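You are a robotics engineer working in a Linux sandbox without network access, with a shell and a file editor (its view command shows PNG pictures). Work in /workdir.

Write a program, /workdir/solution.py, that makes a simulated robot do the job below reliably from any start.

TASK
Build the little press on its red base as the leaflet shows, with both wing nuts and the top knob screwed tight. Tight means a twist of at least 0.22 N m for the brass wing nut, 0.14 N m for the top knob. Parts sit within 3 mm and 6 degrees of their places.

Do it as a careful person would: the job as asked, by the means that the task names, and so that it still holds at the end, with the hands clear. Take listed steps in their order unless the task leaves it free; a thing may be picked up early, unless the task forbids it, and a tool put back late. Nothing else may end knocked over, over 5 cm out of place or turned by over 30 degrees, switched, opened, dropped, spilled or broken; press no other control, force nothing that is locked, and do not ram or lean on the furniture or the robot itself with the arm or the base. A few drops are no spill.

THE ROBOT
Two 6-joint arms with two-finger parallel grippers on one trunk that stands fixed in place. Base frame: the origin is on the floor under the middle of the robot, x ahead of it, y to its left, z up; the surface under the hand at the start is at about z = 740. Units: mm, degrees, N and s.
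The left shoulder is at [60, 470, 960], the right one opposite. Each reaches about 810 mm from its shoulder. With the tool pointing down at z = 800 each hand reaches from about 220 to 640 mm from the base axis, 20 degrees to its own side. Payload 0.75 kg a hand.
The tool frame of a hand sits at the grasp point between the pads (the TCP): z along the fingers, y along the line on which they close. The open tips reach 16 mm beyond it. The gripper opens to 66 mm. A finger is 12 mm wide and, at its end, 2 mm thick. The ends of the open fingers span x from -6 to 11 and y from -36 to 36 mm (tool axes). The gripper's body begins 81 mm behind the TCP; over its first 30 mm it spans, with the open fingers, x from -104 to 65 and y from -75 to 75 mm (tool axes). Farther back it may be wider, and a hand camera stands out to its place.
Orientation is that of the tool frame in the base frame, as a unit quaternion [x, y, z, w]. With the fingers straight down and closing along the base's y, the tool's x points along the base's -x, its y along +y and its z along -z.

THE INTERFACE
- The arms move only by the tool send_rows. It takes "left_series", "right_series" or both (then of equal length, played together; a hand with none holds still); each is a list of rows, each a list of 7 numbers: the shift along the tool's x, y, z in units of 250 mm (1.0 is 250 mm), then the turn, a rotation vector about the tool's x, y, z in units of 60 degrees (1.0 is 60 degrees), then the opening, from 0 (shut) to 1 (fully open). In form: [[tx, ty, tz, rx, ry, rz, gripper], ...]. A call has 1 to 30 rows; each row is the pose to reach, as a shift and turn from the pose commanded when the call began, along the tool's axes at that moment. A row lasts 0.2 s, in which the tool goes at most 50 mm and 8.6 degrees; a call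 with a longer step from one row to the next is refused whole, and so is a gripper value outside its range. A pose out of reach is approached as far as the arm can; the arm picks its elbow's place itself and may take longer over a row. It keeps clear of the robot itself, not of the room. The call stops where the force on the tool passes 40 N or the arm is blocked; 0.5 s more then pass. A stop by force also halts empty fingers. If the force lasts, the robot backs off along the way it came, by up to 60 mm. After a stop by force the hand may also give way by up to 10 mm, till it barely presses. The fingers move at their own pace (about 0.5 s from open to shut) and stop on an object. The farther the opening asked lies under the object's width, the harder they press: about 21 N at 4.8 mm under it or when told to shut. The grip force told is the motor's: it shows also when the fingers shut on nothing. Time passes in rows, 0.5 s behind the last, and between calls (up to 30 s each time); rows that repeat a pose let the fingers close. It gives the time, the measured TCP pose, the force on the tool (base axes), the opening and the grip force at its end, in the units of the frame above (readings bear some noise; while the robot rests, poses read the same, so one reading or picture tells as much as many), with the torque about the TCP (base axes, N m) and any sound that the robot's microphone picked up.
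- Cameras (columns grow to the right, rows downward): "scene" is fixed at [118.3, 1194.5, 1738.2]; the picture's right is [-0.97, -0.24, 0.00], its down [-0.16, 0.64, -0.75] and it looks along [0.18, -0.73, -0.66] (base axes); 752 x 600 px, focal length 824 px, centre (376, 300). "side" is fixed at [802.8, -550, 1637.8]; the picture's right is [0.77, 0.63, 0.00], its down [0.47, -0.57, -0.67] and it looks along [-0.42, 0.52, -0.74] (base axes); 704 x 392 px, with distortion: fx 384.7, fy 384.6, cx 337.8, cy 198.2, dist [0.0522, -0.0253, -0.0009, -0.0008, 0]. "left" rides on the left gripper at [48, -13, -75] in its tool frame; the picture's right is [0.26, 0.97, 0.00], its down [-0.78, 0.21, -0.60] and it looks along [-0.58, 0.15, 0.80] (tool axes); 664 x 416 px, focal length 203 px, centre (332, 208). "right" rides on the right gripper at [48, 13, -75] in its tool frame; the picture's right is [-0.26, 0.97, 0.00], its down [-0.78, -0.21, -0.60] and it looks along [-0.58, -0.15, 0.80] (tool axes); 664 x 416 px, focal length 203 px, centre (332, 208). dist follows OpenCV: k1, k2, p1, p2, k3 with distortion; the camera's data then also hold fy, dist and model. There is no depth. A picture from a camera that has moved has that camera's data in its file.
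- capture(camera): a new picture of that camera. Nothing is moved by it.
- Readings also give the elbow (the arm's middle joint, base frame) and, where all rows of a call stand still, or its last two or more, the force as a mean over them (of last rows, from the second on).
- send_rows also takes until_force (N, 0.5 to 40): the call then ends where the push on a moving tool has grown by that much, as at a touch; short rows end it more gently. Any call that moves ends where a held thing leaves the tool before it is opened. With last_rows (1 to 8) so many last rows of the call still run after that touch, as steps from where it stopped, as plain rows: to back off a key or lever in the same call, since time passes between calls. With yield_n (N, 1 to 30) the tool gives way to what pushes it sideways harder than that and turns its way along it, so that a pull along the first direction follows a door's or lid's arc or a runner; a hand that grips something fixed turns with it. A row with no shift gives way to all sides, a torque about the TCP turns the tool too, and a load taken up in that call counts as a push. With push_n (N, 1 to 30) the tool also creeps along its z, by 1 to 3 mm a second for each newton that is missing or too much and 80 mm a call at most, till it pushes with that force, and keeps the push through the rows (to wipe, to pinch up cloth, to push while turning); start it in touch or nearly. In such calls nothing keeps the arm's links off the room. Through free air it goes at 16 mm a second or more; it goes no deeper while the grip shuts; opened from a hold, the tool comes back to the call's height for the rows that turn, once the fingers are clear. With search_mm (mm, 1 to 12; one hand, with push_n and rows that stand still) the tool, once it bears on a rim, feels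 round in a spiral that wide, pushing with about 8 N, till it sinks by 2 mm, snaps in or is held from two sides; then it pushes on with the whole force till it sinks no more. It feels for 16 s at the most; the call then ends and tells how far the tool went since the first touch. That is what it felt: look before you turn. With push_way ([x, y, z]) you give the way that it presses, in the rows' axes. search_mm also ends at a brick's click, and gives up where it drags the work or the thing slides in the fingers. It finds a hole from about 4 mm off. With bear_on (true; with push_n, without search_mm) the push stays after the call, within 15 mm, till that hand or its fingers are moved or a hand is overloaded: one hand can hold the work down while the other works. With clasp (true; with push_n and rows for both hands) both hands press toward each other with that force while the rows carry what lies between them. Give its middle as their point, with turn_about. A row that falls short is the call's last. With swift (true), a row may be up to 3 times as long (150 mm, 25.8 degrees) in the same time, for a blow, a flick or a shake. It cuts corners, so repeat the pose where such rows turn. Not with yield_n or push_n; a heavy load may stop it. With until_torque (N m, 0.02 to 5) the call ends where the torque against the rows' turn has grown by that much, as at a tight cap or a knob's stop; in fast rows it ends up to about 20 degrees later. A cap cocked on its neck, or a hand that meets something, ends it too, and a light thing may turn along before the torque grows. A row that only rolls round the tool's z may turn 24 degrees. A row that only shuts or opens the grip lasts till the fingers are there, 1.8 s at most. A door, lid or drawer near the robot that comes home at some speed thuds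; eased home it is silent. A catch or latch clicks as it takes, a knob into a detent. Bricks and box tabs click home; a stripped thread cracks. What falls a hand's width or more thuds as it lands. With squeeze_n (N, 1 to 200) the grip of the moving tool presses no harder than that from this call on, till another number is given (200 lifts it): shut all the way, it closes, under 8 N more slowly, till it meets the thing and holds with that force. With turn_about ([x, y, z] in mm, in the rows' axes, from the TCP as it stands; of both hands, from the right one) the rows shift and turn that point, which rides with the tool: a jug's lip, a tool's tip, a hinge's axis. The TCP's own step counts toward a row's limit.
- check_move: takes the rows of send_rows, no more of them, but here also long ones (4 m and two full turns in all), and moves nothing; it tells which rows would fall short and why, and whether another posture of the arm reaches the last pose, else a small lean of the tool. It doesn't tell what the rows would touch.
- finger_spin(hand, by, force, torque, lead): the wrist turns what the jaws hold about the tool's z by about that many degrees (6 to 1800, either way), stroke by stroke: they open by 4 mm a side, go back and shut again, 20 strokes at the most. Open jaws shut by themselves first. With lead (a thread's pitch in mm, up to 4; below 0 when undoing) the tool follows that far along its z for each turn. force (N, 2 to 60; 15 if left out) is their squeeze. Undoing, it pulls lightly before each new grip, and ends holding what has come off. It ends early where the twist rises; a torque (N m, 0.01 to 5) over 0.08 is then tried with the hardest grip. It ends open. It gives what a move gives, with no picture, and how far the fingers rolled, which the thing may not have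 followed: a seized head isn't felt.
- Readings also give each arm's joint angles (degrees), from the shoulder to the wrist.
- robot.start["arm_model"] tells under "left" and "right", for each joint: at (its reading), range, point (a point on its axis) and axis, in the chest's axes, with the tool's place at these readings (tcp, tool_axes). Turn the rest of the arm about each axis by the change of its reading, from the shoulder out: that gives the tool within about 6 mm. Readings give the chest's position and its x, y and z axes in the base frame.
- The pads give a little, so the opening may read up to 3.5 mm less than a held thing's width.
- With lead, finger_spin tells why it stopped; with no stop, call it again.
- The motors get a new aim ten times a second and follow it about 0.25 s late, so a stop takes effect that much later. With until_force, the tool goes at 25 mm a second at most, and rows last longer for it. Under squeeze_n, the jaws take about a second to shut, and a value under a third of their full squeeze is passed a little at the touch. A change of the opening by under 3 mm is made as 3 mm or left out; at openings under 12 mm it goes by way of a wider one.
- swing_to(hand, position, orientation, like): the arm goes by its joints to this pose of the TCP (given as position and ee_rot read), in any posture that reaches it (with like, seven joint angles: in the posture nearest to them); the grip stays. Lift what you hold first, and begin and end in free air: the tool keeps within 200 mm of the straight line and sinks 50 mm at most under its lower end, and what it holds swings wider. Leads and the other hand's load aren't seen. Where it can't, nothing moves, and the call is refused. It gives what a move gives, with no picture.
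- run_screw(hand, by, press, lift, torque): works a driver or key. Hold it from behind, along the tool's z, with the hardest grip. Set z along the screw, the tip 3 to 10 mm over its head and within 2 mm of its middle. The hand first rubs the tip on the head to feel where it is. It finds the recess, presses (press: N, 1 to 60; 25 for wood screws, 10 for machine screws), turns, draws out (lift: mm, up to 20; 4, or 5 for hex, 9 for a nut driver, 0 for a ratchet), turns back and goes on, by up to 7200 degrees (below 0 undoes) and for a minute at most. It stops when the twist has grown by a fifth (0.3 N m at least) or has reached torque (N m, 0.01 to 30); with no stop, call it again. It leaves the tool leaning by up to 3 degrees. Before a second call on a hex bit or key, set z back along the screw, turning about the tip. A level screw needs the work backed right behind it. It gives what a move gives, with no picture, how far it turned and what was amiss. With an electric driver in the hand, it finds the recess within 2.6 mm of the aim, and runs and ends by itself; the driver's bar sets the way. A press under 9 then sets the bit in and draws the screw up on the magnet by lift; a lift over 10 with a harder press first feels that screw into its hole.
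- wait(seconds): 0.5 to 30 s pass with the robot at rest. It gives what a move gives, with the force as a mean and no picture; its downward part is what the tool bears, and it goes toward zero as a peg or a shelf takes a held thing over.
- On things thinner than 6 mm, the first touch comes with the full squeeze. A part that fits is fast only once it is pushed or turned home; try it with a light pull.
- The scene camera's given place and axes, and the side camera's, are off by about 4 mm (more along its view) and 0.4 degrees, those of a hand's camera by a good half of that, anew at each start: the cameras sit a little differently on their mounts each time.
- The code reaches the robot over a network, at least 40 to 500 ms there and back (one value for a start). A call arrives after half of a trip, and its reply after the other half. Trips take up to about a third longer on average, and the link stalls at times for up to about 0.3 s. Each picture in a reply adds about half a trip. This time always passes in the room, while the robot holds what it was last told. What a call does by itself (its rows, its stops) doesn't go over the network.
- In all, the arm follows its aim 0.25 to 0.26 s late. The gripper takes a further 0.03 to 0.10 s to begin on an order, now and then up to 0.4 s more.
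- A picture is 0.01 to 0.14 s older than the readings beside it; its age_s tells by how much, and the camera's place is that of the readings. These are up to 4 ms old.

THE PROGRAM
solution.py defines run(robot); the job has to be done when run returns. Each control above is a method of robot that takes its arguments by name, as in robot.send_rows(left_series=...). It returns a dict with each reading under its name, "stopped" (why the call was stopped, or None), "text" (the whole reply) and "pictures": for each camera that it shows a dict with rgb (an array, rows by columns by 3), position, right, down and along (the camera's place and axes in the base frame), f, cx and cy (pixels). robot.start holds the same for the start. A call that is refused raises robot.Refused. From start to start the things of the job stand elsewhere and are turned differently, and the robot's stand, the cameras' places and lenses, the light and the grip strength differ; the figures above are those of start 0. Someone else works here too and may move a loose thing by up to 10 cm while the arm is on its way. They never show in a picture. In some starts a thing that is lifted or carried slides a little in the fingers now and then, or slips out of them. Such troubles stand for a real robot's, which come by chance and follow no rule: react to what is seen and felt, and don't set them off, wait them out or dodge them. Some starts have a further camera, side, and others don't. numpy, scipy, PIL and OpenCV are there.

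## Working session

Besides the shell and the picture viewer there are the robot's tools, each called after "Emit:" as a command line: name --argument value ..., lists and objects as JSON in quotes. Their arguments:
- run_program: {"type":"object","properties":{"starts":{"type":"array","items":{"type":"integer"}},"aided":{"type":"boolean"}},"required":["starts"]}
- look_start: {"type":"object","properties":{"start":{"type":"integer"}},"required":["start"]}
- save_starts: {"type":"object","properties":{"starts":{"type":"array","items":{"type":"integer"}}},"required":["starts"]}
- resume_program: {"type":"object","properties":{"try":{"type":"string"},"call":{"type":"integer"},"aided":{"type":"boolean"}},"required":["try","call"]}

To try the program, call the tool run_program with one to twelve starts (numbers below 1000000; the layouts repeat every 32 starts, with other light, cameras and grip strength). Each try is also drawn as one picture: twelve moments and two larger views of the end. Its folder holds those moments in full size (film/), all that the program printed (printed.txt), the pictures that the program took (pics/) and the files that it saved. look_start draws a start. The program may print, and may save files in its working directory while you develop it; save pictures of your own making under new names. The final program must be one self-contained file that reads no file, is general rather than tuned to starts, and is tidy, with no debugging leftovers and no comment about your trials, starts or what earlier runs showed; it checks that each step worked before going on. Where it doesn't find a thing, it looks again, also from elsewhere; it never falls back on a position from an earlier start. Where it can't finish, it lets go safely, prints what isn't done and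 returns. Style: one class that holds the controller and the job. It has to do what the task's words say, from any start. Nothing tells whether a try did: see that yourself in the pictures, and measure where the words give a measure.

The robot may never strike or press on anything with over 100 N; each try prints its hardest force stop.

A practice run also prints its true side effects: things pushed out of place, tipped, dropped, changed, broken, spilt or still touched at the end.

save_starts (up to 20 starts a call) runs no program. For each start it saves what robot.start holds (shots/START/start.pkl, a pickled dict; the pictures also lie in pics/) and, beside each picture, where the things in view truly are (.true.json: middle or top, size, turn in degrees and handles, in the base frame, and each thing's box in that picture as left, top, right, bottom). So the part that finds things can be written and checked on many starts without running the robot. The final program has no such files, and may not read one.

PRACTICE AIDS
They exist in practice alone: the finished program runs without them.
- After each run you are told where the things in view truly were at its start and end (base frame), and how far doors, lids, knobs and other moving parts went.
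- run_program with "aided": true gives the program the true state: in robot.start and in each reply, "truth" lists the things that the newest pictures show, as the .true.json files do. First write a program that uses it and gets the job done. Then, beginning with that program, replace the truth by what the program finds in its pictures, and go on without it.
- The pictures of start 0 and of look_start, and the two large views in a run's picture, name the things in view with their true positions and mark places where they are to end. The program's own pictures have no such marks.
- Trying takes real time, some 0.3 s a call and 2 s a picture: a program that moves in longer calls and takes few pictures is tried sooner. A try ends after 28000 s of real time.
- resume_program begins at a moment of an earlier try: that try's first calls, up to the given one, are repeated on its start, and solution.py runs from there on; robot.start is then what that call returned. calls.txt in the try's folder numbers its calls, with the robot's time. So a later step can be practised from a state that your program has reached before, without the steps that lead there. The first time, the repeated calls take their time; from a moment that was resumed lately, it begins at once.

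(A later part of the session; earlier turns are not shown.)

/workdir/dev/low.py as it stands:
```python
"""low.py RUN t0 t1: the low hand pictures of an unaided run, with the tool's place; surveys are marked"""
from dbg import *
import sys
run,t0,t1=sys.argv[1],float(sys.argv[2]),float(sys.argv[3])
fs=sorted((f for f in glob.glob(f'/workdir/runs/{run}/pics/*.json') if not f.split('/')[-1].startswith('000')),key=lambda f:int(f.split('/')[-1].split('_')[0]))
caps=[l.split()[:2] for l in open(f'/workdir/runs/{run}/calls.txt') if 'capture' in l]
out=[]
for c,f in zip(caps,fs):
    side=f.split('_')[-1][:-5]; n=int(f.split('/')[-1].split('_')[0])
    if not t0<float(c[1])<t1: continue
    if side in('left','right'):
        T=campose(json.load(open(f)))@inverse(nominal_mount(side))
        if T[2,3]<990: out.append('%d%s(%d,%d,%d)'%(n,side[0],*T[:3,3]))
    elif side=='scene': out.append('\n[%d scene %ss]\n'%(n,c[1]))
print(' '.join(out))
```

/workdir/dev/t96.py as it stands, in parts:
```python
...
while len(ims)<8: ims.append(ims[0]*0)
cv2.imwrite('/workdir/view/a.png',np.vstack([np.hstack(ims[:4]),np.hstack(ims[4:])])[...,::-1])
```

```bash
cd /workdir; cat > dev/mont3.py <<'E'
"""mont3.py RUN crop cols start:n ... -> view/a.png"""
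import glob,cv2,numpy as np,sys
run=sys.argv[1]; x0,y0,x1,y1=map(int,sys.argv[2].split(',')); cols=int(sys.argv[3]); W=1500//cols; H=int(W*(y1-y0)/(x1-x0)); ims=[]
for a in sys.argv[4:]:
    s,ns=a.split(':')
    for n in ns.split(','):
        f=glob.glob(f'/workdir/runs/{run}_start{s}/pics/%03d_*.png'%int(n))[0]; im=cv2.resize(cv2.imread(f)[y0:y1,x0:x1],(W,H),interpolation=cv2.INTER_CUBIC); im=(255*(im/255.)**.75).astype(np.uint8)
        cv2.putText(im,s+' '+f.split('/')[-1][:-4],(4,16),0,.55,(0,0,255),2); ims.append(im)
while len(ims)%cols: ims.append(ims[0]*0)
cv2.imwrite('/workdir/view/a.png',np.vstack([np.hstack(ims[i:i+cols]) for i in range(0,len(ims),cols)]))
E
python3 dev/mont3.py 042 166,10,498,310 3 203:102 204:150 217:176; cp view/a.png view/b.png; python3 dev/mont3.py 042 210,60,454,280 5 217:70,114,127,487,525,537,704,745,785,796 216:397,408,440,685,712,753,762,765,771,807,819 203:492,505,507 204:93
```

```text
(no output)
```

View /workdir/view/b.png

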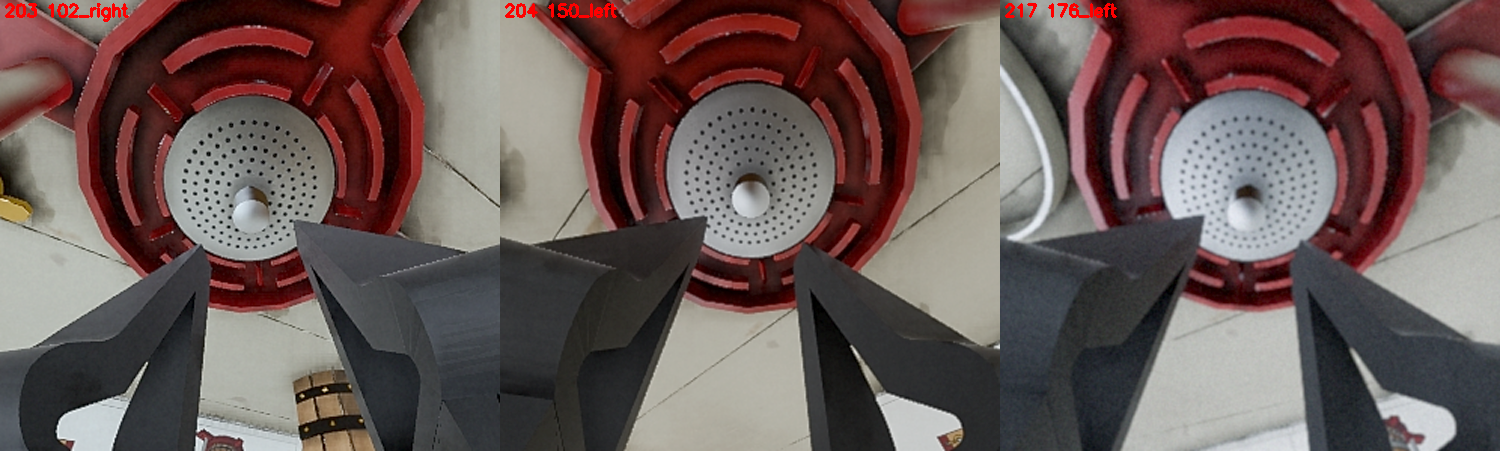

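View /workdir/view/a.png

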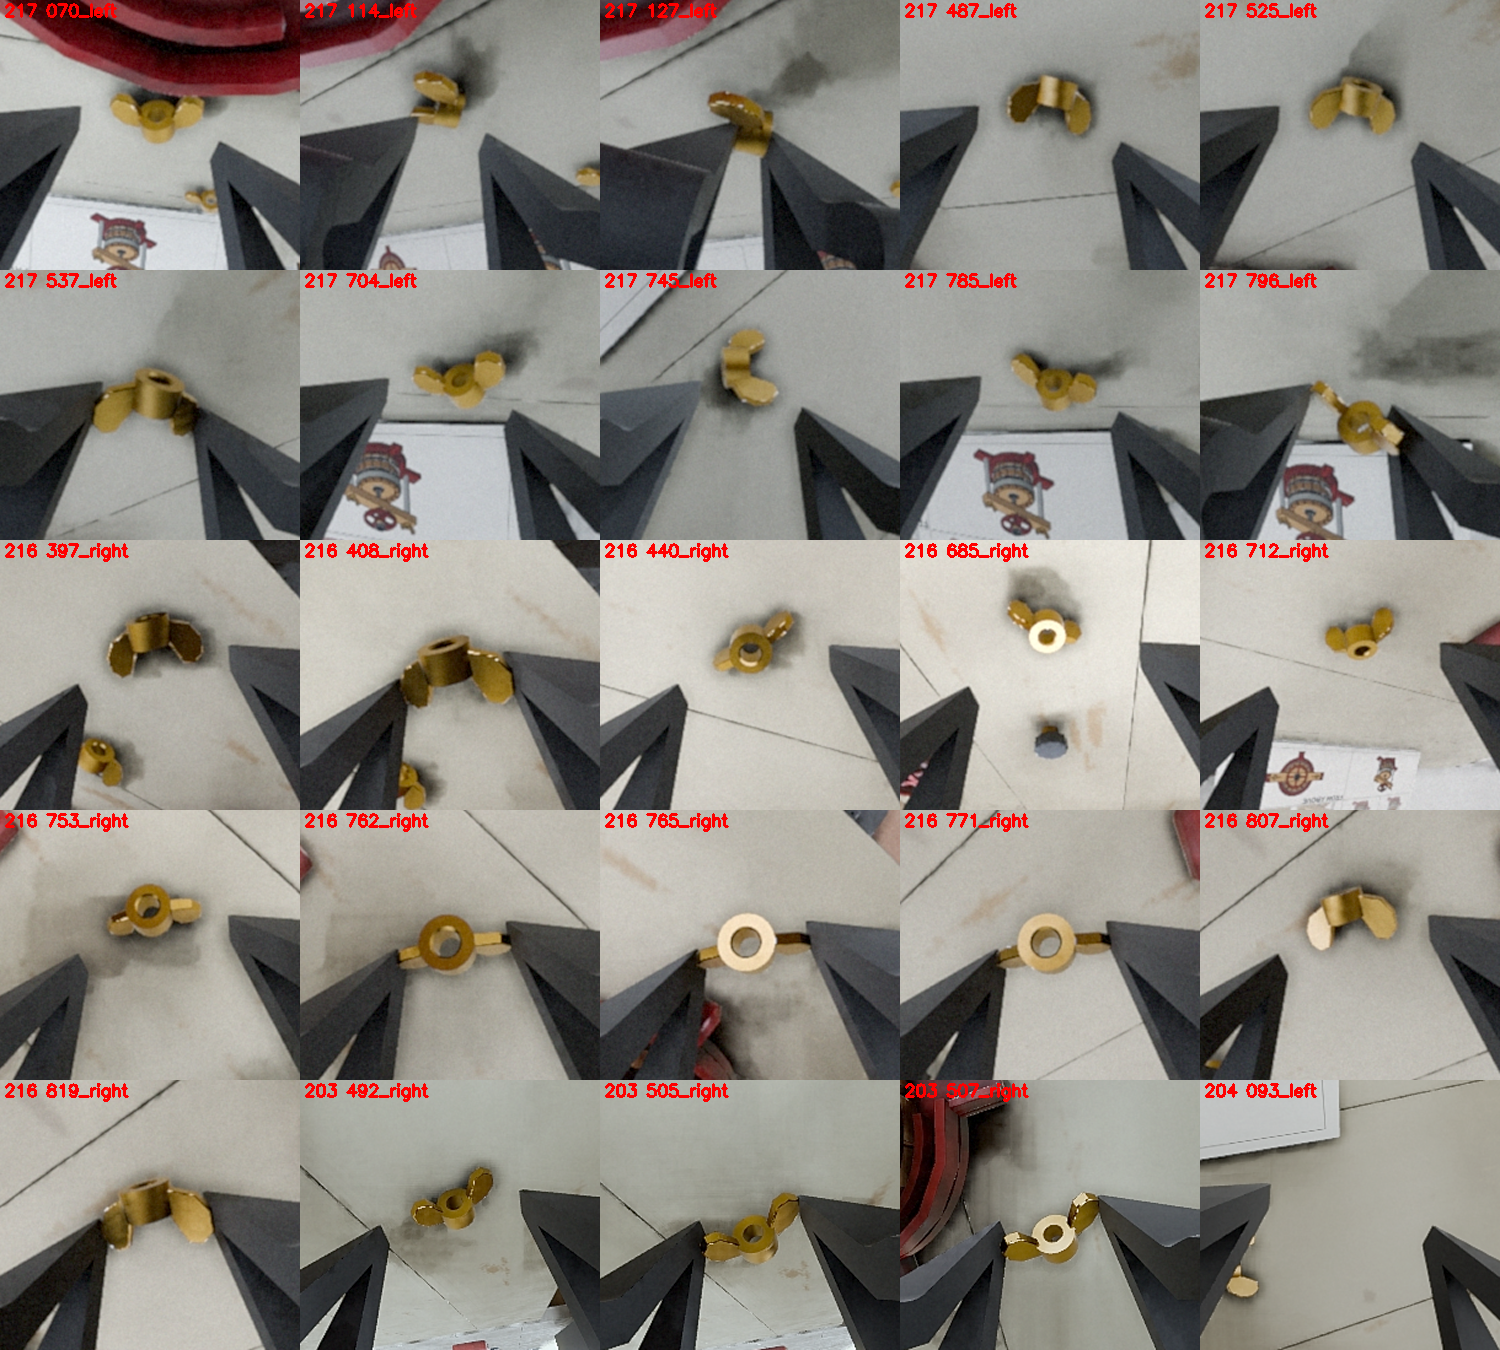

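```bash
cd /workdir; python3 dev/mont3.py 042 200,40,464,300 5 217:986,998,1000,1002,1017,1020,1041,1058,1079,1095,1098,1161 216:1116,1120 204:910; for r in runs/036_* runs/037_* runs/042_*; do echo -n "${r#runs/}: "; python3 dev/low.py ${r#runs/} 0 9000 | tr -d '\n' | grep -o "[0-9]*[lr]([^)]*)" | tail -9 | sed 's/(.*,/:/; s/)//' | tr '\n' ' '; echo; done
```

```text
036_start128: 929r:970 931r:958 949r:973 951r:818 953r:787 962r:783 965r:980 967r:963 991l:983 
036_start130: 787r:977 789r:824 791r:821 793r:817 795r:786 802r:782 804r:983 806r:964 825r:986 
036_start131: 1183r:825 1185r:825 1187r:824 1189r:791 1195r:785 1197r:985 1199r:966 1224r:988 1336r:985 
036_start133: 841r:949 863r:974 865r:829 867r:795 875r:789 877r:987 879r:972 898r:985 962r:988 
036_start134: 767r:951 788r:963 790r:823 792r:794 798r:792 800r:987 802r:971 818r:986 821l:986 
036_start138: 757r:952 774r:974 776r:829 778r:793 784r:786 786r:978 788r:962 806r:986 861r:964 
036_start148: 824r:952 844r:977 846r:830 848r:794 854r:786 857r:986 859r:971 877r:988 944r:987 
036_start151: 845r:968 847r:955 868r:984 870r:826 872r:794 879r:786 881r:989 883r:972 970r:988 
036_start154: 813r:967 815r:955 834r:973 836r:819 838r:789 844r:787 848r:973 868l:988 946l:985 
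036_start159: 727l:775 729l:968 731l:957 750l:977 753r:820 755r:787 763r:784 765r:988 767r:968 
037_start167: 765r:967 767r:954 787r:976 789r:824 791r:792 797r:785 799r:980 801r:967 823l:985 
037_start172: 670r:983 681l:982 690r:984 701l:985 710r:981 721l:980 730r:981 741l:981 750r:983 
037_start173: 967r:973 969r:955 988r:980 990r:825 992r:830 994r:795 1000r:791 1003r:987 1005r:971 
037_start174: 963r:955 987r:974 990l:818 992l:788 997l:788 999l:985 1001l:972 1022l:983 1222l:983 
037_start176: 928r:967 930r:810 932r:785 940r:784 942r:986 944r:968 962r:979 965l:987 1176l:987 
037_start177: 797r:976 799r:823 801r:791 808r:787 812r:974 826r:978 829r:978 850l:984 905l:987 
037_start178: 768r:963 770r:951 792r:976 794r:821 796r:794 804r:787 806r:978 809r:963 828r:985 
037_start179: 792r:773 795r:966 797r:953 818r:974 821l:824 823l:794 829l:786 834l:975 920l:988 
037_start182: 832r:791 842r:808 845l:830 847l:793 852l:785 854l:984 856l:967 873l:986 936l:989 
037_start187: 845r:948 861r:974 863r:828 865r:793 872r:786 874r:981 876r:966 895r:984 944r:988 
042_start193: 731r:953 748r:977 750r:828 752r:792 760r:789 762r:986 764r:969 780r:988 852r:986 
042_start196: 755r:958 776r:975 780l:828 782l:794 792l:784 794l:984 796l:969 817l:987 886l:987 
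042_start200: 765r:775 768r:966 770r:954 788r:973 790r:834 792r:797 801r:786 806r:974 891r:986 
042_start201: 783r:975 785r:832 787r:796 796r:786 798r:989 800r:967 811r:983 814r:973 909r:986 
042_start203: 897r:968 899r:952 915r:975 917r:831 919r:795 926r:787 929r:988 931r:972 947r:987 
042_start204: 868r:947 892r:965 896l:831 898l:795 906l:788 908l:984 910l:973 929l:988 1002l:983 
042_start207: 908r:974 910r:830 912r:791 920r:786 922r:986 924r:970 938r:977 941r:973 957r:986 
042_start213: 725r:966 727r:954 747r:978 749r:821 751r:789 760r:783 763r:982 765r:960 789l:989 
042_start216: 1083r:953 1104r:973 1106r:823 1108r:789 1116r:784 1118r:983 1120r:969 1142l:985 1225l:989 
042_start217: 1037r:978 1041r:960 1055r:980 1058r:957 1076r:980 1079r:961 1095r:987 1098l:987 1161l:984 
```

View /workdir/view/a.png

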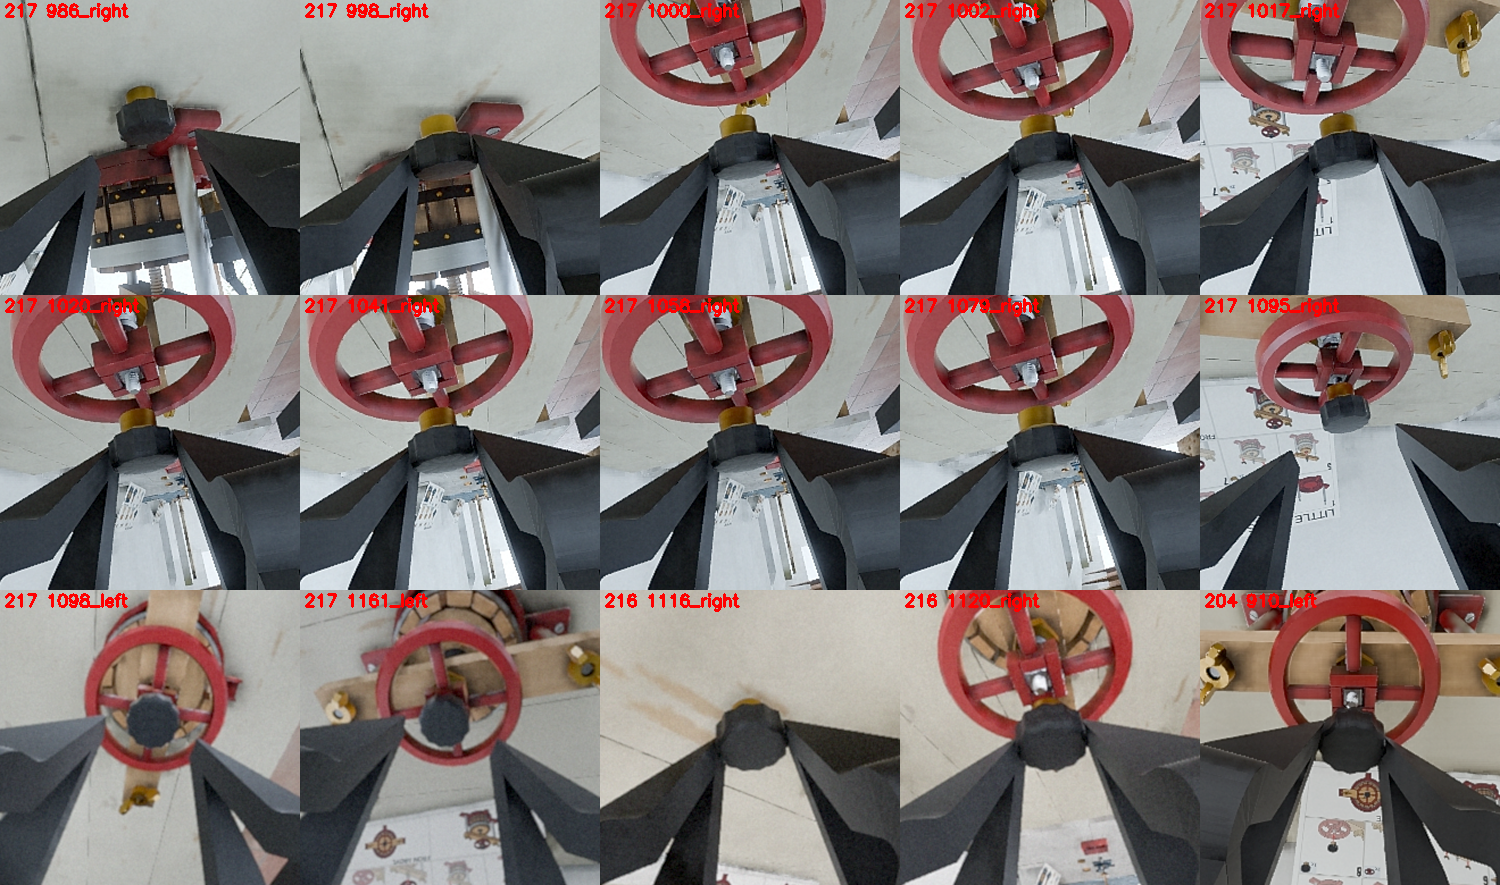

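```bash
cd /workdir; cmp solution.py runs/042_start193/solution.py && echo "same as the tested file"; python3 -m py_compile solution.py && echo compiles; grep -n -E "open\(|pickle|imwrite|imread|truth|\.save|np\.load" solution.py; grep -c "^class " solution.py; grep -n "print(" solution.py; grep -n -i -E "#.*(trial|start [0-9]|run [0-9])" solution.py; rm -rf __pycache__
```

```text
same as the tested file
compiles
1
2105:                print(troubles[-1])
2112:            print(f'Cannot go on: {trouble}')
2116:        print('Not done: ' + ', '.join(names) if names else 'The press is built.')
```

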